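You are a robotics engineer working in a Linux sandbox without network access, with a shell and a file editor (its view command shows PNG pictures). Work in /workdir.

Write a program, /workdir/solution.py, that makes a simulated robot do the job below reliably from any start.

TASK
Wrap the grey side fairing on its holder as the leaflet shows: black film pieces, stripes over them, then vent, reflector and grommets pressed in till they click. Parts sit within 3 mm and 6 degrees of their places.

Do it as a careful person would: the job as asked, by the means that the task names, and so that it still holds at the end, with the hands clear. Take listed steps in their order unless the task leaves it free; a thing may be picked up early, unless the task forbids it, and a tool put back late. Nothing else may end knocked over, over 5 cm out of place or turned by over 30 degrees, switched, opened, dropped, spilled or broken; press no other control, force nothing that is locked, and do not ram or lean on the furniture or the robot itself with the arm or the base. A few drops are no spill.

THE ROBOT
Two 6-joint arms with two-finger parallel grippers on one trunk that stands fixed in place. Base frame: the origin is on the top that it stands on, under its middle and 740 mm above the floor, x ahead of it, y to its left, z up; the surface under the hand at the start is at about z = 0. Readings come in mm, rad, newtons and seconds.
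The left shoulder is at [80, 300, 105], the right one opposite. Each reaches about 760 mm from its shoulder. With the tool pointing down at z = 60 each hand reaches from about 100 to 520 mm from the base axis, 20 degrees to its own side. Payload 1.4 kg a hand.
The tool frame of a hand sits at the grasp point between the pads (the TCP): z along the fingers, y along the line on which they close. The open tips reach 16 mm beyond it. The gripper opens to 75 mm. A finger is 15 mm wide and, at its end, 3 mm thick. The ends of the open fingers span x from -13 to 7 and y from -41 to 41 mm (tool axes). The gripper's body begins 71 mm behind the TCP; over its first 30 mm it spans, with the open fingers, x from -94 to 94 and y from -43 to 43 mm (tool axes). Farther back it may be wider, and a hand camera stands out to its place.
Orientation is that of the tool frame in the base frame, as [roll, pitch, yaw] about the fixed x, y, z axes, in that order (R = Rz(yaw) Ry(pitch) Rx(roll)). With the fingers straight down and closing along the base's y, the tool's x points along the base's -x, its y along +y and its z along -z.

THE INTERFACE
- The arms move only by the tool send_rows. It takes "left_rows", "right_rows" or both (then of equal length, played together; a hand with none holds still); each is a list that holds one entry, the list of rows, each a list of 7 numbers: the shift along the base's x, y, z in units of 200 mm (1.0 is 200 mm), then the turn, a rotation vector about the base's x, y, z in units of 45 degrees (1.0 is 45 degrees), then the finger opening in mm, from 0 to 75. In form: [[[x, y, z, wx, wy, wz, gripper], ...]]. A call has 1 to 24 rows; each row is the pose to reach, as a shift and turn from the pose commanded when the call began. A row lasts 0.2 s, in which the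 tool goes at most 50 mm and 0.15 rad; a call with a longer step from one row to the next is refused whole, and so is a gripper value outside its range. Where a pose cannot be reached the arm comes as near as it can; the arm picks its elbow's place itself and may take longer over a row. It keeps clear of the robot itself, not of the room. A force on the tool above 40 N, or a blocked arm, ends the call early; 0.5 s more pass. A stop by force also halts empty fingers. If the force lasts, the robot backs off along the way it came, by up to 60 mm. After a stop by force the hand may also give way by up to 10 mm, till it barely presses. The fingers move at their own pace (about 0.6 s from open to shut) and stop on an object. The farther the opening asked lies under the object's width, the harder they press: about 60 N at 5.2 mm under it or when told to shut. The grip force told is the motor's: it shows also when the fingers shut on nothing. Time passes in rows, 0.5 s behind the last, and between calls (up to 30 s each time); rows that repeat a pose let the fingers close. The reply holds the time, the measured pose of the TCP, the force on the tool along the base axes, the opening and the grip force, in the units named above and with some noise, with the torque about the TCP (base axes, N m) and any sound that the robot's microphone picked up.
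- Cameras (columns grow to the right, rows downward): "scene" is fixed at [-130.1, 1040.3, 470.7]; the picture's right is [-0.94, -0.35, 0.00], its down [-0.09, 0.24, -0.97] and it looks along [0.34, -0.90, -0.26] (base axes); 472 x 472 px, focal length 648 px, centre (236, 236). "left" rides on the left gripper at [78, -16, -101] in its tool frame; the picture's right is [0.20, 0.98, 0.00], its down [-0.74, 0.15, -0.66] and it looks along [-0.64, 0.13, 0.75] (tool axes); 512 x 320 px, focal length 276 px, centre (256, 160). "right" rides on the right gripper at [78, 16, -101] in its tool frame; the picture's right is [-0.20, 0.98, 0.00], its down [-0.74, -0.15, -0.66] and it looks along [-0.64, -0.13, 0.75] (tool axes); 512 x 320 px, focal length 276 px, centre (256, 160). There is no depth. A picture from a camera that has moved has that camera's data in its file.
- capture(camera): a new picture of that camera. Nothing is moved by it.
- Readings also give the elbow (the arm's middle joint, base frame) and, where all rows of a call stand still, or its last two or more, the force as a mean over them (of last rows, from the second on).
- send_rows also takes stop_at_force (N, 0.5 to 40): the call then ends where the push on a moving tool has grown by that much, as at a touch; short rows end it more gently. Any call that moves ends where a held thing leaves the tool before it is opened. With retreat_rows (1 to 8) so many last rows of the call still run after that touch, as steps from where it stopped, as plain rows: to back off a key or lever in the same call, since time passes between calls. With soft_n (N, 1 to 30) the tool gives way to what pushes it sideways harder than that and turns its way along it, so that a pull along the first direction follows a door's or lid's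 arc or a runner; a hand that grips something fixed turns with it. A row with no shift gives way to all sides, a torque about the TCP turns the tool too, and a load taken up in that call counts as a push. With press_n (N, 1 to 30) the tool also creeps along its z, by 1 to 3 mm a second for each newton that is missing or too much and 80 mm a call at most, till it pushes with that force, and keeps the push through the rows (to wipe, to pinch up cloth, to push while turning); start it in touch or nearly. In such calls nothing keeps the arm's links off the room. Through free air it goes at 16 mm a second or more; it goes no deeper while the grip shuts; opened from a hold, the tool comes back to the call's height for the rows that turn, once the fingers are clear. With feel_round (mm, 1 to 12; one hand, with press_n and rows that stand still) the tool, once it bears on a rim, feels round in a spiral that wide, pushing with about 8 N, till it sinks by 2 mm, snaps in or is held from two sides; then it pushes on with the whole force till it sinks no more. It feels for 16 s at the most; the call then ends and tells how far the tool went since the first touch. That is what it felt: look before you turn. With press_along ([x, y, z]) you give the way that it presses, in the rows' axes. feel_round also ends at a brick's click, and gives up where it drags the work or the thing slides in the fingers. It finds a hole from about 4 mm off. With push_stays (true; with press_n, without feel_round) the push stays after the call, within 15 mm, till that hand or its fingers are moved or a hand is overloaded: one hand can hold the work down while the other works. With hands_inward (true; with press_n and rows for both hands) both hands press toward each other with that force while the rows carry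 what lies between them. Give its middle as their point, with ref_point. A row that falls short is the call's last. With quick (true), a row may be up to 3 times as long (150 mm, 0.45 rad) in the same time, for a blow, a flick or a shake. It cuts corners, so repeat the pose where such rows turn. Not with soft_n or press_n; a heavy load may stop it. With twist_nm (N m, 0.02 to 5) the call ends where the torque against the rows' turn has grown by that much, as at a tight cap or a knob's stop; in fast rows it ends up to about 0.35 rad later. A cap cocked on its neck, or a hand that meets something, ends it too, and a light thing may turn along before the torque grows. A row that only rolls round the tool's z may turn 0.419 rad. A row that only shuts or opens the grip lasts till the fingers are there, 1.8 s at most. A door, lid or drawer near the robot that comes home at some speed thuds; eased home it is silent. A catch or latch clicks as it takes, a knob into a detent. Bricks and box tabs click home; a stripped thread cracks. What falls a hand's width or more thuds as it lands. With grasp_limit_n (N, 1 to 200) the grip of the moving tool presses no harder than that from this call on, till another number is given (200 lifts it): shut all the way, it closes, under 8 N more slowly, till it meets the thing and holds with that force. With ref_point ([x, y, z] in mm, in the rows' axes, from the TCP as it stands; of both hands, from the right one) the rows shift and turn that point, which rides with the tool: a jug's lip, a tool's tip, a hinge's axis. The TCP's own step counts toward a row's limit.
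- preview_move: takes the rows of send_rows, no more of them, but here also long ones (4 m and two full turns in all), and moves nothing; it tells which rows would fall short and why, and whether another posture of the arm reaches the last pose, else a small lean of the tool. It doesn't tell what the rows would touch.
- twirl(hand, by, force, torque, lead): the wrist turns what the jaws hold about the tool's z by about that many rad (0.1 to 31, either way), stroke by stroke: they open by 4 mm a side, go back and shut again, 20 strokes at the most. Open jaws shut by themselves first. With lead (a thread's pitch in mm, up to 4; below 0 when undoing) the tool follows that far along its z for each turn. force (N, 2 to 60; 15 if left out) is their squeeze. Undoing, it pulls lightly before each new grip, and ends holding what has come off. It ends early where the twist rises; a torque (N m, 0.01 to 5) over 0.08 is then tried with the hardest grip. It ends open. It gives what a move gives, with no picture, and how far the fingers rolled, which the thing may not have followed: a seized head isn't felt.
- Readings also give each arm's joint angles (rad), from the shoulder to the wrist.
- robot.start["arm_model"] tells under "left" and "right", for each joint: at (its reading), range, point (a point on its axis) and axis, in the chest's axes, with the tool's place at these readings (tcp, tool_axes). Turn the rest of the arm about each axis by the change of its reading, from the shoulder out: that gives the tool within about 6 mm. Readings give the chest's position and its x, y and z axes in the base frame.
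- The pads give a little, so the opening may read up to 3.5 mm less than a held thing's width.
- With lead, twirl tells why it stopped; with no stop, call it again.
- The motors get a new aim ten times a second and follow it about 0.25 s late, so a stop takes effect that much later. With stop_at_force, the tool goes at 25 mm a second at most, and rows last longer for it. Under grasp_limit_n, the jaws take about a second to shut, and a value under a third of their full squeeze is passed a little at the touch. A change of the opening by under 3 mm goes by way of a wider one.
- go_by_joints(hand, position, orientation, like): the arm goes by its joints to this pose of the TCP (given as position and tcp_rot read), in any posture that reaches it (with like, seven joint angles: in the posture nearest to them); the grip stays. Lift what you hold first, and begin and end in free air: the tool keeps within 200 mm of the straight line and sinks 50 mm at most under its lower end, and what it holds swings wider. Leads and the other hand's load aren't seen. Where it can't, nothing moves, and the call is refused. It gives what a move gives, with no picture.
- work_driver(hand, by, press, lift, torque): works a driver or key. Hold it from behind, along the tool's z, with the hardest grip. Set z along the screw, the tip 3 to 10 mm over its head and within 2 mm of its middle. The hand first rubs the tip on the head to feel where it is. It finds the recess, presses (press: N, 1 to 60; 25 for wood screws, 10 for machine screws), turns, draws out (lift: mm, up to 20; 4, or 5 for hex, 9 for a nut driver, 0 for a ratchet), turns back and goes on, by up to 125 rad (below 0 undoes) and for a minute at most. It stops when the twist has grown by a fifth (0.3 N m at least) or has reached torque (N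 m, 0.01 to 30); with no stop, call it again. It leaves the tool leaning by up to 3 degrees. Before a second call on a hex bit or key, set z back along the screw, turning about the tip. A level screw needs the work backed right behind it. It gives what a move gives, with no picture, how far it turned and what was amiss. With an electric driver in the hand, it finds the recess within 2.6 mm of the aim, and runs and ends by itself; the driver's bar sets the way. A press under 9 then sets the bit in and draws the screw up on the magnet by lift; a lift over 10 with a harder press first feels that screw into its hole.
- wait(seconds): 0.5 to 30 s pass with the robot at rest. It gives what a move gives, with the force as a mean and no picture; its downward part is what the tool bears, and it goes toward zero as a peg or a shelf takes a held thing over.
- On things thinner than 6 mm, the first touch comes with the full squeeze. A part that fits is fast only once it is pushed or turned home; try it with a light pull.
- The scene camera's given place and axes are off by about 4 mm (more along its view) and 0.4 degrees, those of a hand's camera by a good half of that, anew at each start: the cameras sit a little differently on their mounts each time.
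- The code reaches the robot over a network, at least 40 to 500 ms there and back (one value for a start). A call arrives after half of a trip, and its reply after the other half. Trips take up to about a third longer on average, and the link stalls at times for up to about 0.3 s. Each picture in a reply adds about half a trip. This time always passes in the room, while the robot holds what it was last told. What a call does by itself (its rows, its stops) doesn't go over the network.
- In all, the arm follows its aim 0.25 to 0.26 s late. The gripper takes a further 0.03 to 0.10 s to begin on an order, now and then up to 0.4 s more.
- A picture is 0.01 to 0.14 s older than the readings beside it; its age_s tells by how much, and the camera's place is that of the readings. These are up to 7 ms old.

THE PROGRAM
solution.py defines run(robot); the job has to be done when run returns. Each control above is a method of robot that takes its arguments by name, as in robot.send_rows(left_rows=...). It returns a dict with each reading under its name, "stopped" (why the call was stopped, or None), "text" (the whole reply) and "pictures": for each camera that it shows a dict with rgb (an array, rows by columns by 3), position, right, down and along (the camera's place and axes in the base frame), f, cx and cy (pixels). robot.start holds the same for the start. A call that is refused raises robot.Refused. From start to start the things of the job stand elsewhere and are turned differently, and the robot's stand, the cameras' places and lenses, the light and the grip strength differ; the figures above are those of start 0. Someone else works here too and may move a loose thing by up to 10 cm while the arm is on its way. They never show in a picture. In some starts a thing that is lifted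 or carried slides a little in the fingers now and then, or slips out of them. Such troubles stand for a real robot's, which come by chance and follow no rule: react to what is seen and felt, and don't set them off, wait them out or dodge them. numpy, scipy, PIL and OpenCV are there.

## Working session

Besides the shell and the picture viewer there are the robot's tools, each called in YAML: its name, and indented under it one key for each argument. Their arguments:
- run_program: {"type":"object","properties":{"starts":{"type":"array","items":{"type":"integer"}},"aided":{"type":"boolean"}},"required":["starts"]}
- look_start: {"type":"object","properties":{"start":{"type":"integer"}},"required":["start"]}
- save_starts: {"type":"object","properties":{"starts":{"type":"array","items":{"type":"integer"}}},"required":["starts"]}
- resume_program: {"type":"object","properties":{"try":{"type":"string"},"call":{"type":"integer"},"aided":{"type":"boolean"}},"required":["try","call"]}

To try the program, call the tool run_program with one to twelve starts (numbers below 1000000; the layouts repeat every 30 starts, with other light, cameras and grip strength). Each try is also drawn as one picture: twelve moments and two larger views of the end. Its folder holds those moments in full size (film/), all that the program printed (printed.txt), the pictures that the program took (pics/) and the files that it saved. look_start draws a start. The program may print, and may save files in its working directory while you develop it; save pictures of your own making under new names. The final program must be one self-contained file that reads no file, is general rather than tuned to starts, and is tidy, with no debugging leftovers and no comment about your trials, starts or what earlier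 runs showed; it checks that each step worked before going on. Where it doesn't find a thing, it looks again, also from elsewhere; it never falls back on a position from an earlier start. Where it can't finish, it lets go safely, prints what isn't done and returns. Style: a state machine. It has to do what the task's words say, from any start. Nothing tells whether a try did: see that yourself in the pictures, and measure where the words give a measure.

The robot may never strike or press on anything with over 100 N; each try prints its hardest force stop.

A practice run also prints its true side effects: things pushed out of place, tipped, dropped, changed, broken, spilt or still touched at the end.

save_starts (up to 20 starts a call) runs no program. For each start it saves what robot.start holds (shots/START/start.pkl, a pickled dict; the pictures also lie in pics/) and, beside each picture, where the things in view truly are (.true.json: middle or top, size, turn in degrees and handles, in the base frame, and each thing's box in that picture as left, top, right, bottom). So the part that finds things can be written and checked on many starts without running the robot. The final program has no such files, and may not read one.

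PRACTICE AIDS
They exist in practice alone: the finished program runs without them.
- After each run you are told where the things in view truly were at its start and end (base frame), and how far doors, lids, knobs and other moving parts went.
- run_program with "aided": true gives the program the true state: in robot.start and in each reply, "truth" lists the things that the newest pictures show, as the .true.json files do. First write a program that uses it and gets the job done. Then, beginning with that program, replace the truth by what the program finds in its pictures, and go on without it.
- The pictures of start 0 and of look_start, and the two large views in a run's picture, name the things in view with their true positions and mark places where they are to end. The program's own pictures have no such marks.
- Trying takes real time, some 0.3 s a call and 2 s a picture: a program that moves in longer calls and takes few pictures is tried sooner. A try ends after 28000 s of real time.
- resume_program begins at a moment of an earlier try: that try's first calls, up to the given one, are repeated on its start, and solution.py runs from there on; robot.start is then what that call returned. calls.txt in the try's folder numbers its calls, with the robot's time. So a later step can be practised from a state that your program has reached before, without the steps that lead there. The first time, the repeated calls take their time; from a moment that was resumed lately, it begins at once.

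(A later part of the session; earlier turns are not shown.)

```bash
cd /workdir; cat src/e_robot.py
```

```text
# --------------------------------------------------------------------------------- the robot

SHUT, AJAR, WIDE = 0, 8, 75
# Solids that only stand for things that may be there.
VAGUE = ('unknown', 'clutter')
DEAD_BAND = deg(0.2)
STIFFNESS = vec(80, 80, 80, 10, 10, 10)
# How far an arm's errors may go: joint zeros, joint sag per N m, and shift and tilt of base and camera.
ERROR_SPREAD = np.r_[deg([1.5, 2, 3, 3, 3, 4]), deg([0.001, 0.3, 0.4, 1, 1.5, 1]),
                     6, 6, 4, deg([0.6, 0.8, 0.001]), 0.01, 0.01, 0.01, deg([0.25] * 3)]


class Trouble(Exception):
    """A step did not work."""


def camera_pose(picture):
    return frame(vec(*picture['position']), vec(*picture['right']), vec(*picture['along']))


def first_that(costs, works, limit=600):
    """Index of the cheapest candidate for which works(indices) is true, or None."""
    order = np.argsort(costs)[:limit]
    order = order[np.isfinite(costs[order])]
    for begin in range(0, len(order), 24):
        batch = order[begin:begin + 24]
        good = works(batch)
        if good.any():
            return batch[good.argmax()]
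    return None


def shortest_way(stops, free):
    """Some of the stops, from the first to the second, such that free(a, b) holds for each leg; or None."""
    costs = norm(stops[:, None] - stops) ** 2
    checked = functools.lru_cache(None)(lambda a, b: free(stops[a], stops[b]))
    for _ in range(150):
        following = dijkstra(costs, indices=1, return_predecessors=True)[1]
        if following[0] < 0:
            break
        chain = [0]
        while chain[-1] != 1:
            chain.append(following[chain[-1]])
        blocked = [(a, b) for a, b in zip(chain, chain[1:]) if not checked(a, b)]
        for a, b in blocked:
            costs[a, b] = costs[b, a] = np.inf
        if not blocked:
            way = [0]
            while way[-1] != 1:
                way.append(next(b for b in chain[::-1] if checked(way[-1], b)))
            return stops[way]
    return None


def gap(centres, radii, others, other_radii):
    """The least distance between two sets of balls, with some allowance."""
    squares = ((centres ** 2).sum(-1)[..., None] + (others ** 2).sum(-1)[..., None, :]
               - 2 * centres @ np.swapaxes(others, -1, -2))
    return (np.sqrt(np.maximum(squares, 0)) - radii[:, None] - other_radii).min((-1, -2)) - 5


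class Arm:
    """One arm. Joint angles q are always the motors' readings; tool poses are the true ones."""

    def __init__(self, robot, hand, bench):
        self.robot, self.hand, self.bench = robot, hand, bench
        self.errors = np.zeros(len(ERROR_SPREAD))
        self.other = None
        self.load, self.claim = np.zeros((0, 4)), []
        self.take_in(robot.start)
        self.aim, self.grip = self.tcp, self.opening
        picture = robot.start['pictures'][hand]
        self.told_mount = self.mount = TIP_TO_TCP @ inv(self.tcp) @ camera_pose(picture)
        self.focal, self.wood = picture['f'], WOOD * np.median(picture['rgb'])
        self.random = np.random.default_rng(0)

    def take_in(self, reply):
        self.reply = reply
        self.tcp = shift(reply[self.hand + '_position'])
        self.tcp[:3, :3] = Rotation.from_euler('xyz', reply[self.hand + '_tcp_rot']).as_matrix()
        self.q = joints_for(self.hand, self.tcp @ inv(TIP_TO_TCP))
        self.opening = reply[self.hand + '_opening']
        self.force = vec(*reply[self.hand + '_ft_force'])

    # Where the arm truly is.

    def _bend(self, q, errors):
        return errors[..., :6] + errors[..., 6:12] * gravity_torques(self.hand, q)

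    def _base(self, errors):
        foot = shift(shoulder(self.hand) * (1, 1, 0))
        return foot @ nudge(errors[..., 12:18]) @ inv(foot)

    def links(self, q, errors=None):
        errors = self.errors if errors is None else errors
        base = self._base(errors)
        return [base @ link for link in link_poses(self.hand, q + self._bend(q, errors))]

    def camera(self, q, errors=None):
        errors = self.errors if errors is None else errors
        return self.links(q, errors)[-1] @ nudge(errors[..., 18:]) @ self.mount

    @property
    def tool(self):
        return self.links(self.q)[-1]

    def solve(self, tool):
        q = bent = joints_for(self.hand, inv(self._base(self.errors)) @ tool)
        for _ in range(3):
            q = bent - self._bend(q, self.errors)
        return q

    # What is in the way.

    def balls(self, q, opening, shape=gripper_balls):
        """Centres and radii of balls that cover the arm, the gripper and what it holds."""
        links = self.links(q)
        hand = np.vstack([shape(self.hand, opening), self.load])
        centres = [apply(links[int(link)], centre)[..., None, :]
                   for link, centre in zip(ARM_BALLS[:, 0], ARM_BALLS[:, 1:4])]
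        return np.concatenate(centres + [apply(links[-1], hand[:, :3])], -2), np.r_[ARM_BALLS[:, 4], hand[:, 3]]

    def room(self, q, opening=None, touching=(), alone=False):
        """How far the arm stays from everything but the named things, for each row of q."""
        opening = self.grip if opening is None else opening
        centres, radii = self.balls(q, opening)
        room = (self.bench.distance(centres, touching) - radii).min(-1)
        centres, radii = self.balls(q, opening, gripper_bulk)
        hand = centres[:, WRIST_BALL:], radii[WRIST_BALL:]
        room = np.minimum(room, gap(*hand, centres[:, :3], radii[:3]))
        room = np.minimum(room, gap(*hand, shoulder(self.hand) - np.outer((25, 60), Z), vec(69, 69)))
        if not alone:
            others, sizes = self.other.balls(np.vstack([self.other.q, *self.other.claim]), self.other.opening,
                                             gripper_bulk)
            room = np.minimum(room, gap(centres, radii, others.reshape(-1, 3), np.tile(sizes, len(others))))
        return np.where(joint_room(q) > 0.012, room, -np.inf)

    def choose(self, tools, costs, margin, opening=None, touching=()):
        """The cheapest of these tool poses that is in reach and free, or None."""
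        q = self.solve(tools)
        slack = joint_room(q)
        costs = np.where(slack > 0.04, costs + np.maximum(0.2 - slack, 0) * 5, np.inf)
        best = first_that(costs, lambda i: self.room(q[i], opening, touching) > margin)
        return None if best is None else tools[best]

    def strain(self, tools, opening, touching=()):
        """What speaks against each tool pose when the other arm is away; inf if it is not possible."""
        q = self.solve(tools)
        slack, room = joint_room(q), np.full(len(q), -np.inf)
        fine = slack > 0.03
        if fine.any():
            room[fine] = self.room(q[fine], opening, touching, alone=True)
        return np.where(room > 1, 12 * np.maximum(0.15 - slack, 0) + np.maximum(4 - room, 0) / 3, np.inf)

    def route(self, goal, opening):
        """Joint angles along a free way to the goal."""
        def leg(a, b):
            return a + spaced(a, b, 0.06)[:, None] * (b - a)

        def free(a, b):
            q = leg(a, b)
            from_ends = np.minimum(norm(q - self.q), norm(q - goal))
            return (self.room(q, opening) > np.minimum(least + 40 * from_ends, 12)).all()

        ends = self.room(np.array([self.q, goal]), opening)
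        least = min(ends[np.isfinite(ends)], default=0) - 1
        if free(self.q, goal):
            return leg(self.q, goal)
        stops = self.q + self.random.uniform(-0.3, 1.3, (900, 1)).clip(0, 1) * (goal - self.q)
        stops += self.random.normal(0, 1, stops.shape) * self.random.uniform(0.04, 0.55, (len(stops), 1))
        way = shortest_way(np.vstack([self.q, goal, stops[self.room(stops, opening) > 14]]), free)
        if way is None:
            raise Trouble(f'the {self.hand} arm finds no free way')
        return np.vstack([leg(a, b) for a, b in zip(way, way[1:])])

    # Moving.

    def _rows(self, tcps, grips):
        return [[[*map(float, (place(tcp) - place(self.aim)) / 200),
                  *map(float, rotvec(tcp @ inv(self.aim)) / deg(45)), float(np.clip(grip, 0, 75))]
                 for tcp, grip in zip(tcps, grips)]]

    def send(self, tcps, grips, **options):
        """Plays TCP poses as the motors count them; tells whether all of them were played."""
        for begin in range(0, len(tcps), 24):
            part, part_grips = tcps[begin:begin + 24], grips[begin:begin + 24]
            reply = self.robot.send_rows(**{self.hand + '_rows': self._rows(part, part_grips)}, **options)
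            self.take_in(reply)
            self.other.take_in(reply)
            self.aim, self.grip = part[-1], part_grips[-1]
            if reply['stopped'] or 'out of reach' in reply['text']:
                self.aim = self.tcp
                return False
        return True

    def play(self, path, grip=None, in_air=True, **options):
        """Goes through these joint angles, a row for each, leading each joint by its dead band."""
        if joint_room(path).min() < 0:
            raise Trouble(f'a pose is out of reach of the {self.hand} arm')
        lead, previous = self._lead()
        rows = []
        for q in path:
            lead, previous = np.clip(lead + 3 * (q - previous), -DEAD_BAND, DEAD_BAND), q
            rows.append(q + lead)
        tcps = link_poses(self.hand, np.array(rows))[-1] @ TIP_TO_TCP
        done = self.send(tcps, [self.grip if grip is None else grip] * len(tcps), **options)
        if done and in_air:
            reached = link_poses(self.hand, self.q + lead)[-1] @ TIP_TO_TCP
            self.aim = between(self.aim, reached, 0.5 if norm(place(reached) - place(self.aim)) < 6 else 1.0)
        return done

    def _lead(self):
        """How far the command leads the joints now, and where it means them to be."""
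        command = joints_for(self.hand, self.aim @ inv(TIP_TO_TCP))
        lead = np.clip(command - self.q, -DEAD_BAND, DEAD_BAND)
        return lead, command - lead

    def follow(self, path, pace=40, rest=0, **options):
        """Goes through these joint angles at pace mm a row, and rests for some rows."""
        path = np.vstack([self._lead()[1], path])
        tcps = link_poses(self.hand, path)[-1] @ TIP_TO_TCP
        steps = np.maximum(norm(np.diff(place(tcps), axis=0)) / pace,
                           norm(rotvec(tcps[1:] @ inv(tcps[:-1]))) / min(0.12, pace / 200))
        clock = np.r_[0, np.cumsum(steps + 1e-6)]
        ticks = np.r_[spaced([0], clock[-1:], 1), np.ones(rest)] * clock[-1]
        return self.play(np.stack([np.interp(ticks, clock, angles) for angles in path.T], 1), **options)

    def glide(self, *tools, **options):
        """Goes in straight lines through the tool poses."""
        return self.follow(self.solve(line_through([self.tool, *tools])), **options)

    def travel(self, tool, grip=None, **options):
        """Goes to the tool pose by a free way."""
        widest = max(self.opening, self.grip if grip is None else grip)
        if not self.follow(self.route(self.solve(tool), widest), grip=grip, **options):
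            raise Trouble(f'the {self.hand} arm was stopped on its way')

    def settle(self, tool, within, tries=4):
        """Corrects the tool's place until it is that near to the pose."""
        for _ in range(tries):
            if norm(place(self.tool) - place(tool)) < within:
                break
            self.glide(tool, pace=5, rest=2)

    def set_grip(self, grip, **options):
        self.send(np.array([self.aim] * 2), [grip] * 2, **options)

    # Looking.

    def view_of(self, picture):
        rgb = picture['rgb'].astype(np.float32)
        wood = wood_colour(rgb)
        self.wood = self.wood if wood is None else wood
        q = joints_for(self.hand, camera_pose(picture) @ inv(self.told_mount))
        view = View(rgb, self.wood, self.focal, self.camera(q))
        view.q, view.tool, view.opening = q, self.links(q)[-1], self.opening
        view.cover([apply(view.tool, p) for p in finger_pieces(self.opening) + [corners(*GRIPPER_BODY)]], 5)
        other = self.other
        view.cover([apply(other.tool, p) for p in finger_pieces(other.opening)], 5)
        centres, radii = other.balls(other.q, other.opening)
        ball = unit(corners(-np.ones(3), np.ones(3)))
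        ball = 1.1 * np.vstack([ball, np.eye(3), -np.eye(3)])
        view.cover([c + r * ball for c, r in zip(centres, radii) if r > 10], 2)
        return view

    def snap(self):
        return self.view_of(self.robot.capture(camera=self.hand)['pictures'][self.hand])

    def hides(self, points, eyes):
        """Which points this arm hides from each of the eyes."""
        centres, radii = self.balls(self.q, self.opening)
        sight = (eyes[:, None] - points)[:, :, None]
        off = centres - points[:, None]
        along = np.clip((off * sight).sum(-1) / (sight ** 2).sum(-1), 0, 1)
        return (norm(off - along[..., None] * sight) < radii + 4).any(-1)

    def viewpoint(self, points, distance, toward, grip, wrist=(0, 0), stiffness=0.3):
        """A free tool pose from which the camera, looking about toward, sees the points best."""
        target = points.mean(0)
        away, around = (a[7:] for a in grid(deg([0, 10, 20, 32, 45]), deg(np.arange(0, 360, 45))))
        axes = frame(np.zeros(3), vec(0.3, 0.9, 0.1), toward) @ turn(Z, around) @ turn(X, away)
        eyes = target - distance * axes[:, :3, 2]
        hidden = self.bench.hides(points, eyes[:, None], VAGUE) | self.other.hides(points, eyes)
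        which, roll, scale, row = grid(np.flatnonzero(hidden.mean(1) < 0.5), deg(np.arange(0, 360, 15)),
                                       (1, 0.87, 0.75, 1.2), (65, 110))
        ray = frame(np.zeros(3), X, np.c_[0 * row, row - HEIGHT / 2, 0 * row + self.focal])
        eyes = target + scale[:, None] * (eyes[which] - target)
        cameras = shift(eyes) @ axes[which] @ turn(Z, roll) @ inv(ray)
        blank = View(np.zeros((1, 1, 3)), WOOD, self.focal, self.mount)
        blank.cover(finger_pieces(grip) + [corners(*GRIPPER_BODY)], 10)
        tools = cameras @ inv(self.mount)
        missed = (hidden[which] | ~blank.shows(apply(inv(tools), points), 20)).mean(1)
        q = joints_for(self.hand, tools)
        costs = (8 * missed + away[which] / deg(20) + 6 * abs(scale - 1)
                 + stiffness * (2 * abs(q[:, 4] - wrist[0]) + abs(q[:, 5] - wrist[1])))
        return self.choose(tools, np.where(missed < 0.5, costs, np.inf), 12, grip)

    def look_at(self, points, distance, toward, grip=WIDE, **options):
        """Goes to such a viewpoint and takes a picture; None if there is none."""
        tool = self.viewpoint(points, distance, toward, grip, **options)
        if tool is None:
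            return None
        self.travel(tool, grip, rest=2)
        return self.snap()

    # Pressing.

    def fingertips_on(self, points, normal):
        """Free tool poses that set the shut fingertips on these points of a surface, or None."""
        lean, around, roll = grid(deg([0, 15, 30, 45]), deg(np.arange(0, 360, 30)), deg(np.arange(0, 360, 20)))
        attitude = frame(np.zeros(3), X, -normal) @ turn(Z, around) @ turn(Y, -lean) @ turn(Z, roll)
        outer = points[np.unique(np.r_[points[:, :2].argmin(0), points[:, :2].argmax(0)])]
        q = self.solve(shift(np.vstack([outer + 3 * normal, outer + 22 * normal]))[:, None] @ attitude)
        slack = joint_room(q).min(0)
        costs = lean / deg(15) + 5 * np.maximum(0.3 - slack, 0) + 0.15 * norm(q[0] - self.q)

        def works(chosen):
            room = self.room(q[:, chosen].reshape(-1, 6), SHUT, ('fairing', 'clutter'))
            return room.reshape(len(q), -1).min(0) > 5

        best = first_that(np.where(slack > 0.11, costs, np.inf), works)
        return None if best is None else shift(points) @ attitude[best]

    def push(self, direction, force, rows=6, **options):
        """Creeps along the direction till the tool pushes with the force."""
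        self.send(np.array([self.aim] * rows), [self.grip] * rows, press_n=force,
                  press_along=[float(x) for x in direction], **options)

    def relax(self):
        """Ends a push."""
        self.send(np.array([self.tcp] * 2), [self.grip] * 2)

    def give(self, q, force):
        """How far the command must lie beyond the joint angles for the fingertips to exert the force."""
        links = self.links(q)
        levers = [np.cross(link[..., :3, :3] @ axis, place(links[-1]) - place(link))
                  for link, axis in zip(links, JOINT_AXES)]
        return np.stack(levers, -1).swapaxes(-1, -2) @ force / 1000 / STIFFNESS

    def pecks(self, tools, normal, force):
        """For each tool pose on a surface, the joint angles above it, in touch, and pressing."""
        above, touching = (self.solve(shift(height * normal) @ tools) for height in (8, 2))
        return above, touching, touching + self.give(touching, -force * normal)

    def lag(self):
        """How far the fingertips are held back from where the command would bring them."""
        return place(self.links(self._lead()[1])[-1]) - place(self.tool)


class Bench:
    """What stands on the bench, as far as it is known."""

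    def __init__(self):
        self.solids = {'bench': Solid([(0, 0, 1, 0)]), 'pole': Solid.box((-200, -60, 0), (55, 60, 900)),
                       'unknown': Solid([(0, 0, 1, 125)]), 'clutter': Solid([(0, 0, 1, 24)]),
                       'back': Solid([(-0.92, 0, 0.39, -480)])}

    def distance(self, points, but=()):
        return np.min([solid.distance(points) for name, solid in self.solids.items() if name not in but], 0)

    def hides(self, points, eye, but=()):
        return np.any([solid.hides(points, eye) for name, solid in self.solids.items() if name not in but], 0)

    def blank_out(self, view, level):
        """Covers in the view what stands above the level, and the arms' feet."""
        pixels = np.dstack(np.meshgrid(np.arange(2, WIDTH, 4), np.arange(2, HEIGHT, 4)))
        hidden = self.hides(view.on_level(pixels, level), view.eye, VAGUE)
        view.covered |= cv2.dilate(np.kron(hidden, np.ones((4, 4))).astype(np.uint8), np.ones((5, 5)))
        view.cover([shoulder(hand) + corners((-45, -105, -105), (45, 105, -100)) for hand in SIDE], 3)
        return view

    def set_fairing(self, pose):
        """Enters the fairing and the fixtures round its holder."""
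        for name, solid in (('fairing', FAIRING), ('holder', Solid.box((-148, -94, 0), (148, 94, 20))),
                            ('board', Solid.box((-156, 129, 0), (134, 185, 16))),
                            ('back', Solid([(0, -0.87, 0.5, -213)])),
                            ('rack', Solid.box((458, -75, 0), (600, 210, 20))),
                            ('panels', Solid.box((472, -5, 0), (600, 155, 125))),
                            ('rolls', Solid.box((250, 300, 0), (700, 500, 450)))):
            self.solids[name] = solid.at(pose)

    def set_block(self, hand, pose):
        self.solids[hand + ' block'] = Solid.box((-84, -105, 0), (84, 105, 71)).at(pose)


class Calibration:
    """Finds the errors of both arms, and where the fairing is, from all fits to the fairing."""

    def __init__(self, arms):
        self.arms, self.sightings, self.fairing = arms, {arm: [] for arm in arms}, None

    def add(self, arm, view, fit):
        noise = np.diag(np.r_[[0.6] * 3, [deg(0.2)] * 3] ** 2)
        trust = np.linalg.cholesky(np.linalg.inv(np.linalg.inv(fit.info + 1e-4 * np.eye(6)) + noise)).T
        self.sightings[arm].append((view.q, inv(fit.pose) @ view.camera, trust))
        if self.fairing is None:
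            self.fairing = frame(place(fit.pose) * (1, 1, 0), fit.pose[:3, 0], Z)
        for _ in range(3):
            self._improve()

    def _improve(self):
        size = len(ERROR_SPREAD)
        spread = np.r_[ERROR_SPREAD, ERROR_SPREAD, 100, 100, 0.5]
        state = np.r_[self.arms[0].errors, self.arms[1].errors, 0, 0, 0] / spread
        normal, pull = np.eye(len(state)), -state
        for k, arm in enumerate(self.arms):
            if not self.sightings[arm]:
                continue
            q, seen, trust = map(np.array, zip(*self.sightings[arm]))
            own = np.r_[k * size + np.arange(size), -3, -2, -1]
            trials = (state[own] + 1e-4 * np.eye(size + 4, size + 3, -1))[:, None] * spread[own]
            fairing = self.fairing @ self._slide(trials[..., size:])
            misses = step_of(seen @ inv(arm.camera(q, trials[..., :size])) @ fairing)
            misses = np.einsum('nij,tnj->tni', trust, misses)
            misses = (misses / np.sqrt(1 + norm(misses[0]) / 8)[:, None]).reshape(len(trials), -1)
            slopes = (misses[1:] - misses[0]) / 1e-4
            normal[np.ix_(own, own)] += slopes @ slopes.T
            pull[own] -= slopes @ misses[0]
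        state = (state + np.linalg.solve(normal, pull)) * spread
        self.arms[0].errors, self.arms[1].errors = state[:size], state[size:-3]
        self.fairing = self.fairing @ self._slide(state[-3:])

    @staticmethod
    def _slide(step):
        return shift(step * (1, 1, 0)) @ turn(Z, step[..., 2])
```

```bash
cd /workdir; cat src/f_find.py src/g_cell.py
```

```text
# ---------------------------------------------------------------------------- finding things

FREE = vec(30, 30, 30, 0.15, 0.15, 0.15)
NEARLY_KNOWN = vec(3, 3, 2, 0.015, 0.015, 0.015)


def step_up(value, level, width):
    return np.clip((value - level) / width + 0.5, 0, 1)


def whiteness(light, warm, red):
    return 2 * step_up(light, 0.75, 0.3) * step_up(-np.hypot(warm, red), -0.22, 0.12) - 1


def finger_edges(view, pose):
    pieces = finger_pieces(view.opening)
    edges = Edges.outline(pieces, [FINGER_EDGE] * len(pieces), view, pose)
    return edges[edges.points[:, 2] > -50]


def fairing_edges(view, pose, done):
    """The edges that the fairing shows when the things in done are on it."""
    eye = apply(inv(pose), view.eye)
    rim, foot = Edges.polygon(RIM, GREY, 4), Edges.polygon(FOOT, GREY, 4)
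    several = [rim[rim.facing(eye) < 0], foot[foot.facing(eye) > 0.1]]
    wrapped = {film.facet for film in FILMS if film.name in done}
    for name, facet in FACETS.items():
        if name not in wrapped:
            several.append(Edges.line(facet[-1], facet[0], CREASE, 4))
            if not wrapped:
                several.append(Edges.line(facet[0], facet[1], CREASE, 4))
    for film in FILMS[:4]:
        if film.name in done:
            edges = Edges.polygon(film.outline, DARK, 4).at(done[film.name])
            several.append(edges[edges.points[:, 2] > 41])
    openings = [Edges.circle(hole, 5.4, WOODEN) for k, hole in enumerate(LUG_HOLES) if f'grommet {k + 1}' not in done]
    if 'vent' not in done:
        openings += [Edges.polygon(SLOT, DARK, 3), Edges.circle(REFLECTOR_HOLE, 3.3, DARK)]
    edges = Edges.join(several + [e[e.facing(eye) > -0.1] for e in openings])
    return edges[~FAIRING.hides(edges.points, eye)]


def fit_fairing(view, guess, done, spread=FREE, reaches=(10, 7, 5, 3, 2, 2)):
    """The fairing's pose in the view, or None."""
    fit = Fit([view], lambda v, pose: fairing_edges(v, pose, done), guess, spread, reaches)
    return fit if fit.found >= 45 and fit.share > 0.62 else None


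def spot_fairing(view, low, high):
    """Looks for the grey fairing on its wooden holder in this area."""
    pose, score = match_plan(view, 28, low, high, lambda light, warm, red: 1 - 2 * step_up(warm, 0.22, 0.15),
                             [(TRAY * 1.1, -0.6), (FOOT, 1)], deg(np.arange(-120, -59, 5)))
    return fit_fairing(view, pose, (), reaches=(16, 12, 10, 7, 5, 3, 2, 2)) if score > 0.3 else None


def fit_block(view, guess, films, spread=FREE, reaches=(10, 7, 5, 3, 2, 2)):
    """The pose of a liner block that bears these films, or None."""
    border = Edges.polygon(LINER, BRIGHT, 4)
    several = []
    for film in films:
        low, high = film.span(-83 - film.on_liner[0, 3]) + film.on_liner[1, 3]
        border = border[(border.points[:, 0] > -80) | (abs(border.points[:, 1] - (low + high) / 2) > (high - low) / 2 + 3)]
        edges = Edges.polygon(film.outline, film.kind, 3).at(film.on_liner)
        several.append(edges[edges.points[:, 0] > -80])
    edges = Edges.join([border] + several)
    fit = Fit([view], lambda v, pose: edges, guess, spread, reaches)
    return fit if fit.found >= 50 and fit.share > 0.7 else None


def spot_block(view, films, low, high):
    """Looks for a liner block that bears these films in this area."""
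    pattern = [(LINER * 1.22, -0.7), (LINER, 1)] + [(apply(f.on_liner, f.outline), -1) for f in films]
    pose, score = match_plan(view, 70, low, high, whiteness, pattern, deg(np.arange(-60, 61, 4)))
    return fit_block(view, pose, films, reaches=(14, 10, 7, 5, 3, 2, 2)) if score > 0.3 else None


def fit_film(view, film, guess, flat_from, reaches=(12, 9, 6, 4, 3, 2)):
    """The pose of a film that lies flat on its facet from x = flat_from on, or None."""
    edges = Edges.polygon(film.outline, film.kind, 2)
    edges = edges[edges.points[:, 0] > flat_from]
    fit = Fit([view], lambda v, pose: edges, guess, (8, 6, 0.01, 1e-4, 1e-4, 0.08), reaches)
    return fit if fit.found >= 15 and fit.share > 0.5 else None


def part_colours(view):
    """For each pixel, how much it looks like black plastic, and how much like the reflector's lens."""
    light, warm, red = view.colours()
    return (step_up(-light, -0.5, 0.14) * step_up(-warm, -0.33, 0.14),
            step_up(warm, 0.88, 0.2) * step_up(-red / np.maximum(warm, 0.1), -0.615, 0.04))


def spot_parts(view):
    """Blobs that may be loose parts: for each its place, its kind and how unlike that kind it is."""
    spots = []
    black, orange = part_colours(view)
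    blocked = cv2.dilate(view.covered, np.ones((3, 3)), borderValue=1)
    for mask, kinds in ((black, ((VENT, 70, 30), (GROMMET, 22, 19))), (orange, ((REFLECTOR, 23, 20),))):
        mask = cv2.morphologyEx(((mask > 0.5) & (view.covered == 0)).astype(np.uint8), cv2.MORPH_OPEN, np.ones((3, 3)))
        for outline in cv2.findContours(mask, cv2.RETR_EXTERNAL, cv2.CHAIN_APPROX_NONE)[0]:
            centre, size, _ = cv2.minAreaRect(outline)
            point = view.on_level(vec(*centre) + 0.5, 11)
            size = (np.sort(size)[::-1] + 1) * view.depth(point) / view.focal
            doubt, kind = min(((abs(np.log(size / usual)).sum(), kind) for kind, *usual in kinds), key=lambda k: k[0])
            doubt += 0.25 * blocked[outline[:, 0, 1], outline[:, 0, 0]].any()
            if doubt < 1.1 and view.depth(point) < 520:
                spots.append((point, kind, doubt))
    return spots


def match_part(view, part, near, attitudes, reach):
    """For each attitude of the part: how well it matches within reach of a point, and on which ray."""
    scale = 1.2 * view.focal / view.depth(near)
    half, wander = int(part.radius / 1.2) + 4, int(reach / 1.2)
    cells = np.arange(-half - wander, half + wander + 1)
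    centre = view.project(near)
    black, orange = part_colours(view)
    evidence = (2 * np.dstack([black, orange, np.maximum(black, orange * part.lens)]) - 1) * (view.covered == 0)[..., None]
    evidence[[0, -1]] = evidence[:, [0, -1]] = 0
    patch = sample(evidence.astype(np.float32), centre + scale * np.dstack(np.meshgrid(cells, cells)))
    scores, rays = [], []
    for attitude in attitudes:
        pose, drawing = shift(near) @ attitude @ shift(-part.middle), np.zeros((6 * half + 3,) * 2 + (3,), np.float32)
        paints = [(piece, (1, 0, 0)) for piece in part.pieces]
        if part.lens:
            paints = (paints[:-1] + [(part.pieces[-1], (0, 1, 0))])[::1 if apply(inv(pose), view.eye)[2] > 0 else -1]
        for piece, paint in paints:
            fill(drawing, 3 * ((view.project(apply(pose, piece)) - centre) / scale + half + 0.5), paint)
        kernel = cv2.resize(drawing, None, fx=1 / 3, fy=1 / 3, interpolation=cv2.INTER_AREA)
        inside = kernel.sum(-1)
        kernel[..., 2] = inside - cv2.dilate(inside, np.ones((3, 3)), iterations=3)
        _, score, _, spot = cv2.minMaxLoc(cv2.matchTemplate(patch, kernel / abs(kernel).sum(), cv2.TM_CCORR))
        scores.append(score)
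        rays.append(view.ray(centre + scale * (vec(*spot) - wander)))
    return np.array(scores), np.array(rays)


def fit_jointly(views, part, pose, tilt):
    """Fits the part in views whose cameras may each be a little off."""
    views = [copy.copy(view) for view in views]
    for _ in range(2):
        for view in views:
            alone = Fit([view], part.edges, pose, (4, 4, 4, 1e-4, 1e-4, 1e-4), (8, 5, 3))
            view.camera = shift(place(pose) - place(alone.pose)) @ view.camera
        fit = Fit(views, part.edges, pose, (2, 2, 2, tilt, tilt, 0.1), (4, 3, 2))
        pose = fit.pose
    return fit


def recognise(views, part, near):
    """The pose of such a part near a point, from views in different directions, or None."""
    def match(attitudes, reach):
        scores, rays = map(np.array, zip(*(match_part(view, part, near, attitudes, reach) for view in views)))
        across = np.eye(3) - rays[..., None] * rays[..., None, :]
        pull = sum(a @ view.eye for a, view in zip(across, views)) + 0.01 * near
        return scores.mean(0), np.linalg.solve(across.sum(0) + 0.01 * np.eye(3), pull[..., None])[..., 0]

    scores, middles = match(part.attitudes[::3], 24)
    near = middles[scores.argmax()]
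    scores, middles = match(part.attitudes, 8)
    upright = part.attitudes[:, 2, 2] > 0.99
    best = (0.55, None)
    for k in [*np.argsort(-scores * upright)[:1 + 2 * (not part.round)], *np.argsort(-scores * ~upright)[:5]]:
        if scores[k] > 0.45:
            pose = shift(middles[k]) @ part.attitudes[k] @ shift(-part.middle)
            fit = fit_jointly(views, part, pose, 0.02 if upright[k] else 0.15)
            best = max(best, (fit.share + 0.06 * upright[k], fit.pose), key=lambda b: b[0])
    return best[1]


def fit_part(view, part, guess, spread, reaches=(12, 9, 6, 4, 3, 2)):
    """The part's pose in the view, or None."""
    fit = Fit([view], part.edges, guess, spread, reaches)
    return fit if fit.found >= 14 and fit.share > 0.55 else None


# ------------------------------------------------------------------------- the bench as a whole

class Cell:
    """The robot at its bench, and what it knows of the things there."""

    def __init__(self, robot):
        self.bench = Bench()
        self.arms = {hand: Arm(robot, hand, self.bench) for hand in SIDE}
        left, right = self.arms.values()
        left.other, right.other = right, left
        self.calibration = Calibration([left, right])
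        self.blocks = {}
        self.done = {}
        self.search = Search(self)

    @property
    def fairing(self):
        return self.calibration.fairing

    def park(self, arm):
        side = SIDE[arm.hand]
        x, y, z = grid([330, 290], [380, 440], [210, 250])
        tools = frame(np.c_[x, side * y, z], -X, vec(0.55, 0.15 * side, -0.82))
        tool = arm.choose(tools, np.arange(len(tools), dtype=float), 15)
        if tool is None:
            raise Trouble(f'the {arm.hand} arm finds no place to wait')
        if norm(place(tool) - place(arm.tool)) > 10:
            arm.travel(tool)

    def sight_fairing(self, arm, view, search=False):
        """Fits the fairing in the view and calibrates with it; gives the fit or None."""
        fit = None if self.fairing is None else fit_fairing(view, self.fairing, self.done)
        if fit is None and search:
            fit = spot_fairing(view, (100, -420), (520, 320))
        if fit is not None:
            self.calibration.add(arm, view, fit)
            self.bench.set_fairing(self.fairing)
        return fit

    def find_fairing(self, arm):
        for y in (-50, -190, 90, -50):
            guess = shift([300, y, 0]) @ turn(Z, deg(-90)) if self.fairing is None else self.fairing
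            view = arm.look_at(apply(guess, RIM + 2 * Z), 390, vec(0.45, -0.3 * SIDE[arm.hand] + y / 1000, -0.85),
                               AJAR)
            if view is not None and self.sight_fairing(arm, view, search=True):
                return
        raise Trouble('the fairing is not to be seen')

    def calibrate(self, arm):
        """Finds the camera's true mount from the fingers, and the arm's errors from views of the fairing."""
        side = SIDE[arm.hand]
        views = [arm.view_of(arm.robot.start['pictures'][arm.hand])]
        views[0].opening = arm.robot.start[arm.hand + '_opening']
        self.find_fairing(arm)
        for toward, wrist in (((0.5, -0.3, -0.8), (0, 0)), ((0.1, -0.5, -0.85), (-0.4, 0.8)),
                              ((0.6, -0.1, -0.8), (0.6, -0.2)), ((0.7, -0.55, -0.5), (0, -1.2)),
                              ((0.2, -0.8, -0.55), (-0.6, 1.5)), ((0.5, -0.6, -0.6), (-0.7, -0.4)),
                              ((0.3, -0.2, -0.9), (0.3, 0.6)), ((0.6, -0.4, -0.7), (0.3, -0.7))):
            view = arm.look_at(apply(self.fairing, RIM + 2 * Z), 280, vec(*toward) * (1, side, 1), AJAR,
                               wrist=side * vec(*wrist), stiffness=1.5)
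            if view is not None and self.sight_fairing(arm, view, search=True):
                views.append(view)
        if len(views) < 5:
            raise Trouble(f'the {arm.hand} camera sees the fairing too badly')
        for view in views:
            view.camera = arm.told_mount
            view.covered[:] = 0
        fit = Fit(views, finger_edges, np.eye(4), (2, 2, 2, 1e-4, 1e-4, 1e-4), (9, 6, 4, 2, 2))
        arm.mount = inv(fit.pose) @ arm.told_mount

    def films_on(self, hand):
        return [film for film in FILMS if film.hand == hand and film.name not in self.done]

    def set_block(self, hand, pose):
        self.blocks[hand] = pose
        self.bench.set_block(hand, pose)

    def find_block(self, arm):
        side = SIDE[arm.hand]
        around = self.blocks.get(arm.hand, shift(place(self.fairing) + (115, 320 * side, 0)))
        for aside, toward in (((0, 0, 0), (0.5, 0, -0.85)), ((-70, -60 * side, 0), (0.3, -0.2 * side, -0.9)),
                              ((0, 90 * side, 0), (0.6, 0.1 * side, -0.8))):
            view = arm.look_at(apply(around, LINER + 3 * Z) + aside, 300, vec(*toward))
            fit = view and spot_block(view, self.films_on(arm.hand), place(around) - 220, place(around) + 220)
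            if fit:
                middle = apply(fit.pose, 70 * Z)
                self.set_block(arm.hand, frame(middle * (1, 1, 0), fit.pose[:3, 0], Z))
                return
        raise Trouble(f'the {arm.hand} liner block is not to be seen')

    def survey(self):
        for arm in self.arms.values():
            up = shift(75 * Z) @ arm.tool
            outward = unit(np.cross(Z, place(up) - shoulder(arm.hand)))
            arm.glide(frame(place(up), up[:3, 0], apply(turn(outward, deg(-20)), -Z)))
        self.park(self.arms['right'])
        for arm in self.arms.values():
            self.calibrate(arm)
            self.park(arm)
        for arm in self.arms.values():
            self.find_block(arm)
            self.park(arm)
        del self.bench.solids['unknown']
```

```bash
cd /workdir; cat src/h_film.py
```

```text
# ------------------------------------------------------------------------------ sticking films

PITCHES, ROLLS = grid(deg(np.arange(15, 71, 5)), deg([0, -14, 14]))
PINCH_OPENING = 44
# A film is peeled and laid along this slope (ahead and up, for each mm of its length).
PEEL = vec(0.66, 0, 0.94)
# It is laid this far beyond its place, and then drawn back.
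BEYOND = 13
# The fingertips pinch a tab this far before the block's edge, on which it hinges.
HINGE = 8
# A dragged film stops this far short of the command.
OVERSTEER = 1.5
PRESS = 6


def pinch_poses(side, skew):
    """The tool on a tab, in the film's axes: its pads slope down toward the film by each of the pitches."""
    return turn(X, ROLLS) @ turn(Y, PITCHES) @ turn(Z, skew) @ frame(np.zeros(3), side * Y, X)


def hover_height(pitch):
    """How high over the facet the fingertips hold a laid film."""
    return 4 + 10 * np.sin(pitch)


def cheapest_chain(costs, change):
    """Picks a column in each row of costs; change[i, j] is the price of going from column i to j."""
    total, choices = costs[0], []
    for row in costs[1:]:
        options = total[:, None] + change
        choices.append(options.argmin(0))
        total = options.min(0) + row
    chain = [total.argmin()]
    for choice in reversed(choices):
        chain.append(choice[chain[-1]])
    return total.min(), chain[::-1]


class FilmWork:
    """The states that take one film from its liner to the fairing. Each returns the next state."""

    def __init__(self, cell, film):
        self.cell, self.film, self.name = cell, film, film.name
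        self.holder = cell.arms[film.hand]
        self.helper = self.holder.other
        self.free = film.length / 2 - film.held
        self.edge = self.grasps = self.pitches = self.lying = self.failed_edge = self.watching = None
        self.aim, self.landings = film.target, 0

    def begin(self):
        return self.approach

    # Planning.

    def stations(self, edge, pitches):
        """The hold on the film: at the pinch, through the peel, and down onto the fairing.

        A broad film is peeled aslant, beginning at one edge, or it would lift its block.
        """
        film = self.film
        hold = shift(film.hold(edge))
        tab = self.cell.blocks[film.hand] @ film.on_liner @ hold
        slant = edge * deg(20 * film.broad + 10 * (self.failed_edge is not None))
        roll = slant * (0.68 if np.allclose(film.hold(1), film.hold(-1), atol=8) else 1.25)
        slope = apply(turn(Z, -slant), PEEL)
        pinch = tab @ shift(HINGE * ((1 - np.cos(pitches))[..., None] * X + np.sin(pitches)[..., None] * Z))
        peel = [tab @ shift(way * slope) @ turn(X, roll) for way in (26, self.free + 12)]
        peel.append(tab @ shift((self.free + 12) * slope + 16 * Z))
        on_fairing = self.cell.fairing @ self.aim @ hold
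        lay = [on_fairing @ shift(part * self.free * PEEL + (BEYOND + 5, 0, up)) for part, up in ((1, 22), (0.5, 10))]
        low = on_fairing @ shift(BEYOND * X + hover_height(pitches)[..., None] * Z)
        return np.array(np.broadcast_arrays(pinch, *peel, *lay, low))

    def plan(self):
        """Chooses how the tab is pinched, and the pitch of the fingers at each station."""
        arm = self.holder
        liking = np.tile(abs(PITCHES - deg(40)) / deg(100), (7, 1))
        liking[0] = np.where((PITCHES > deg(24)) & (PITCHES < deg(66)), abs(PITCHES - deg(37)) / deg(10), np.inf)
        liking[-1] = abs(PITCHES - deg(35)) / deg(15)
        liking += vec(2.5, 2, 0.7, 0.2, 0.2, 0.5, 2.5)[:, None] * (ROLLS != 0)
        change = 2 * (PITCHES[:, None] - PITCHES) ** 2 + 2 * (ROLLS[:, None] - ROLLS) ** 2
        best = (np.inf, None)
        for skew, edge, side in itertools.product(deg(sorted(range(-50, 51, 10), key=abs)),
                                                  (1, -1)[:1 + self.film.wide], (1, -1)):
            price = (skew / deg(25)) ** 2 + 0.5 * (edge < 0) + 3 * (edge == self.failed_edge)
            if price > best[0]:
                continue
            grasps = pinch_poses(side, skew)
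            tools = self.stations(edge, PITCHES) @ grasps
            costs = liking + arm.strain(tools.reshape(-1, 4, 4), SHUT).reshape(liking.shape)
            costs[0] += arm.strain(tools[0], PINCH_OPENING) + arm.strain(tools[0] @ shift(-30 * Z), PINCH_OPENING)
            cost, chain = cheapest_chain(costs, change)
            if cost + price < best[0]:
                best = cost + price, (edge, grasps[chain], PITCHES[chain])
        if best[1] is None:
            raise Trouble(f'the {arm.hand} arm cannot bring the {self.name} to its place')
        self.edge, self.grasps, self.pitches = best[1]

    def tools(self):
        return self.stations(self.edge, self.pitches).diagonal().transpose(2, 0, 1) @ self.grasps

    # Taking the film.

    def approach(self):
        """Brings the open fingers before the tab, and makes sure where it is."""
        arm, cell = self.holder, self.cell
        cell.park(self.helper)
        for _ in range(3):
            self.plan()
            arm.travel(self.tools()[0] @ shift(-30 * Z), PINCH_OPENING, rest=2)
            fit = fit_block(arm.snap(), cell.blocks[arm.hand], cell.films_on(arm.hand), NEARLY_KNOWN * 2)
            if fit is not None:
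                cell.set_block(arm.hand, fit.pose)
                return self.peel
            cell.find_block(arm)
        raise Trouble(f'the {self.name} is not to be seen on its liner')

    def peel(self):
        arm, tools = self.holder, self.tools()
        arm.glide(tools[0] @ shift(-22 * Z), tools[0], pace=8, rest=2)
        arm.settle(tools[0], 1.5)
        arm.set_grip(6)
        arm.set_grip(SHUT)
        arm.glide(tools[1], pace=4, rest=1, in_air=False)
        if norm(arm.lag()) > 15:
            self.failed_edge = self.edge
            arm.glide(tools[0], pace=4, in_air=False)
            arm.set_grip(PINCH_OPENING)
            arm.glide(tools[0] @ shift(-30 * Z), pace=8)
            raise Trouble(f'the {self.name} does not come off its liner')
        arm.glide(*tools[2:4], pace=6, rest=2)
        view = arm.snap()
        points = apply(self.cell.blocks[arm.hand] @ self.film.on_liner, self.film.spots(5, 4))
        points = points[view.shows(points)]
        if len(points) > 5 and (whiteness(*view.colours(view.project(points))) > 0).mean() < 0.15:
            raise Trouble(f'the {self.name} is still on its liner')
        return self.lay

    def lay(self):
        arm, tools = self.holder, self.tools()
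        hanging = np.linspace(0.2, 1, 5)[:, None] * self.free * vec(0.42, 0, -0.9)
        arm.load = np.c_[apply(inv(self.grasps[3]), hanging), np.full(5, 8)]
        try:
            arm.travel(tools[4], pace=25, rest=3)
        finally:
            arm.load = np.zeros((0, 4))
        return self.land

    def land(self):
        if not self.holder.glide(*self.tools()[5:], pace=8, rest=2, in_air=False):
            raise Trouble(f'the {self.name} was not laid down')
        self.lying = self.film.target @ shift(BEYOND * X)
        self.landings += 1
        return self.align

    # Putting it in its place.

    def measure(self, view, flat_from):
        """Sees where the film lies in the fairing's frame; tells whether it was found."""
        fairing = fit_fairing(view, self.cell.fairing, self.cell.done, reaches=(7, 5, 3, 2, 2))
        if fairing is None:
            return False
        hold = shift(self.film.hold(self.edge))
        swivels = hold @ turn(Z, deg([0, -6, 6, -12, 12])) @ inv(hold)
        fits = [fit_film(view, self.film, fairing.pose @ self.lying @ swivel, flat_from) for swivel in swivels]
        fit = max(filter(None, fits), key=lambda fit: fit.found, default=None)
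        if fit:
            self.lying = inv(fairing.pose) @ fit.pose
        return bool(fit)

    def watch(self, arm, flat_from):
        """Measures the film with an arm's camera, from where it is or else from a better place."""
        target = self.cell.fairing @ self.film.target
        outline = Edges.polygon(self.film.outline, DARK, 12).points
        points = apply(target, outline[outline[:, 0] > flat_from] + 2 * Z)
        if self.watching is arm and self.measure(arm.snap(), flat_from):
            return
        inward = vec(0, -SIDE[arm.hand], 0)
        for aside in (0.3 * X, 0.7 * X, -0.2 * X, 0.3 * X + 0.5 * inward):
            view = arm.look_at(points, 195, 0.35 * inward + aside - target[:3, 2])
            arm.other.claim = []
            if view is not None and self.measure(view, flat_from):
                self.watching = arm
                return
        raise Trouble(f'the {self.name} is not to be seen on the fairing')

    def misfit(self, pose=None):
        """How far the film's worst corner lies from its place."""
        return norm(apply(self.lying if pose is None else pose, self.film.outline)
                    - apply(self.film.target, self.film.outline)).max()

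    def align(self):
        """While the helper watches, the holder draws the film back to its place."""
        arm, film, fairing = self.holder, self.film, self.cell.fairing
        facet, height = fairing @ film.target, hover_height(self.pitches[-1])
        flat_from = film.held + 1.8 * height
        arm.claim = list(arm.solve(self.tools()[4:6]))
        self.watch(self.helper, flat_from)
        arm.claim = []
        self.aim = film.target @ shift(BEYOND * X) @ inv(self.lying) @ self.aim
        for _ in range(2):
            if place(inv(film.target) @ self.lying)[0] < 4:
                break
            tool = facet @ shift(-OVERSTEER * X) @ inv(fairing @ self.lying) @ arm.tool
            tool = shift((height - apply(inv(facet), place(tool))[2]) * facet[:3, 2]) @ tool
            arm.glide(tool, pace=7, rest=3, in_air=False)
            self.lying = film.target
            self.watch(self.helper, flat_from)
        if self.misfit() < 1.5 + 0.25 * self.landings:
            return self.tack
        if self.landings > 7:
            raise Trouble(f'the {self.name} does not come to its place')
        return self.lift

    def lift(self):
        """The glue clings where the film has landed, so it is lifted off for a better landing."""
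        arm, tools = self.holder, self.tools()
        if arm.room(arm.solve(line_through(tools[:3:-1])), touching=tuple(self.cell.bench.solids)[1:]).min() < 0:
            self.cell.park(self.helper)
            self.watching = None
        arm.glide(tools[6] @ shift(-3 * Z), tools[5], tools[4], pace=10, rest=4)
        return self.land

    # Sticking it down.

    def fingertips_on(self, arm, spots):
        """Free tool poses that set the shut fingertips on these spots of the film, or None."""
        lying = self.cell.fairing @ self.lying
        return arm.fingertips_on(apply(lying, spots), lying[:3, 2])

    def dab(self, arm, tools):
        """Presses the film down at each of the tool poses, and stays pressing at the last."""
        normal = (self.cell.fairing @ self.lying)[:3, 2]
        arm.travel(shift(20 * normal) @ tools[0], SHUT)
        arm.glide(shift(10 * normal) @ tools[0], pace=8, rest=1)
        above, touching, pressing = arm.pecks(tools, normal, PRESS)
        rows = np.stack([above, touching, pressing, pressing, touching, above], 1).reshape(-1, 6)
        if not arm.play(rows[:-2], in_air=False) or -arm.lag() @ normal < 3:
            raise Trouble(f'the {self.name} was not pressed down')

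    def lift_off(self, arm, tool):
        normal = (self.cell.fairing @ self.lying)[:3, 2]
        arm.glide(tool, shift(22 * normal) @ tool, pace=10, rest=1)

    def tack(self):
        """The helper pins the film down while the holder lets go of it."""
        film, holder = self.film, self.holder
        normal = (self.cell.fairing @ film.target)[:3, 2]
        spots = film.spots(14, 7)
        spots = spots[spots[:, 0] > film.held + 0.55 * self.free]
        spots = spots[np.linspace(len(spots) - 1, 0, 4).astype(int)]
        tools = next((t for n in (4, 3, 2, 1) if (t := self.fingertips_on(self.helper, spots[:n])) is not None), None)
        if tools is None:
            raise Trouble(f'the {self.helper.hand} arm cannot reach the {self.name}')
        self.dab(self.helper, tools)
        raised = shift(2 * normal) @ holder.tool
        holder.glide(raised, grip=AJAR, pace=2, rest=2)
        holder.glide(shift(5 * normal) @ raised @ shift(-30 * Z), pace=8)
        self.lift_off(self.helper, tools[-1])
        return self.smooth

    def smooth(self):
        """Presses all of the film down, from its far end to its tab."""
        waiting, arm = [self.film.spots(11, 4.5)[::-1]], self.helper
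        while waiting:
            spots = waiting.pop(0)
            for arm in (arm, arm.other):
                self.cell.park(arm.other)
                tools = self.fingertips_on(arm, spots)
                if tools is not None:
                    self.dab(arm, tools)
                    self.lift_off(arm, tools[-1])
                    break
            else:
                if len(spots) < 2:
                    raise Trouble(f'neither arm can press the {self.name} down')
                waiting[:0] = np.array_split(spots, 2)
        self.watching = None
        self.watch(arm, -np.inf)
        self.cell.done[self.name] = self.lying
        return None
```

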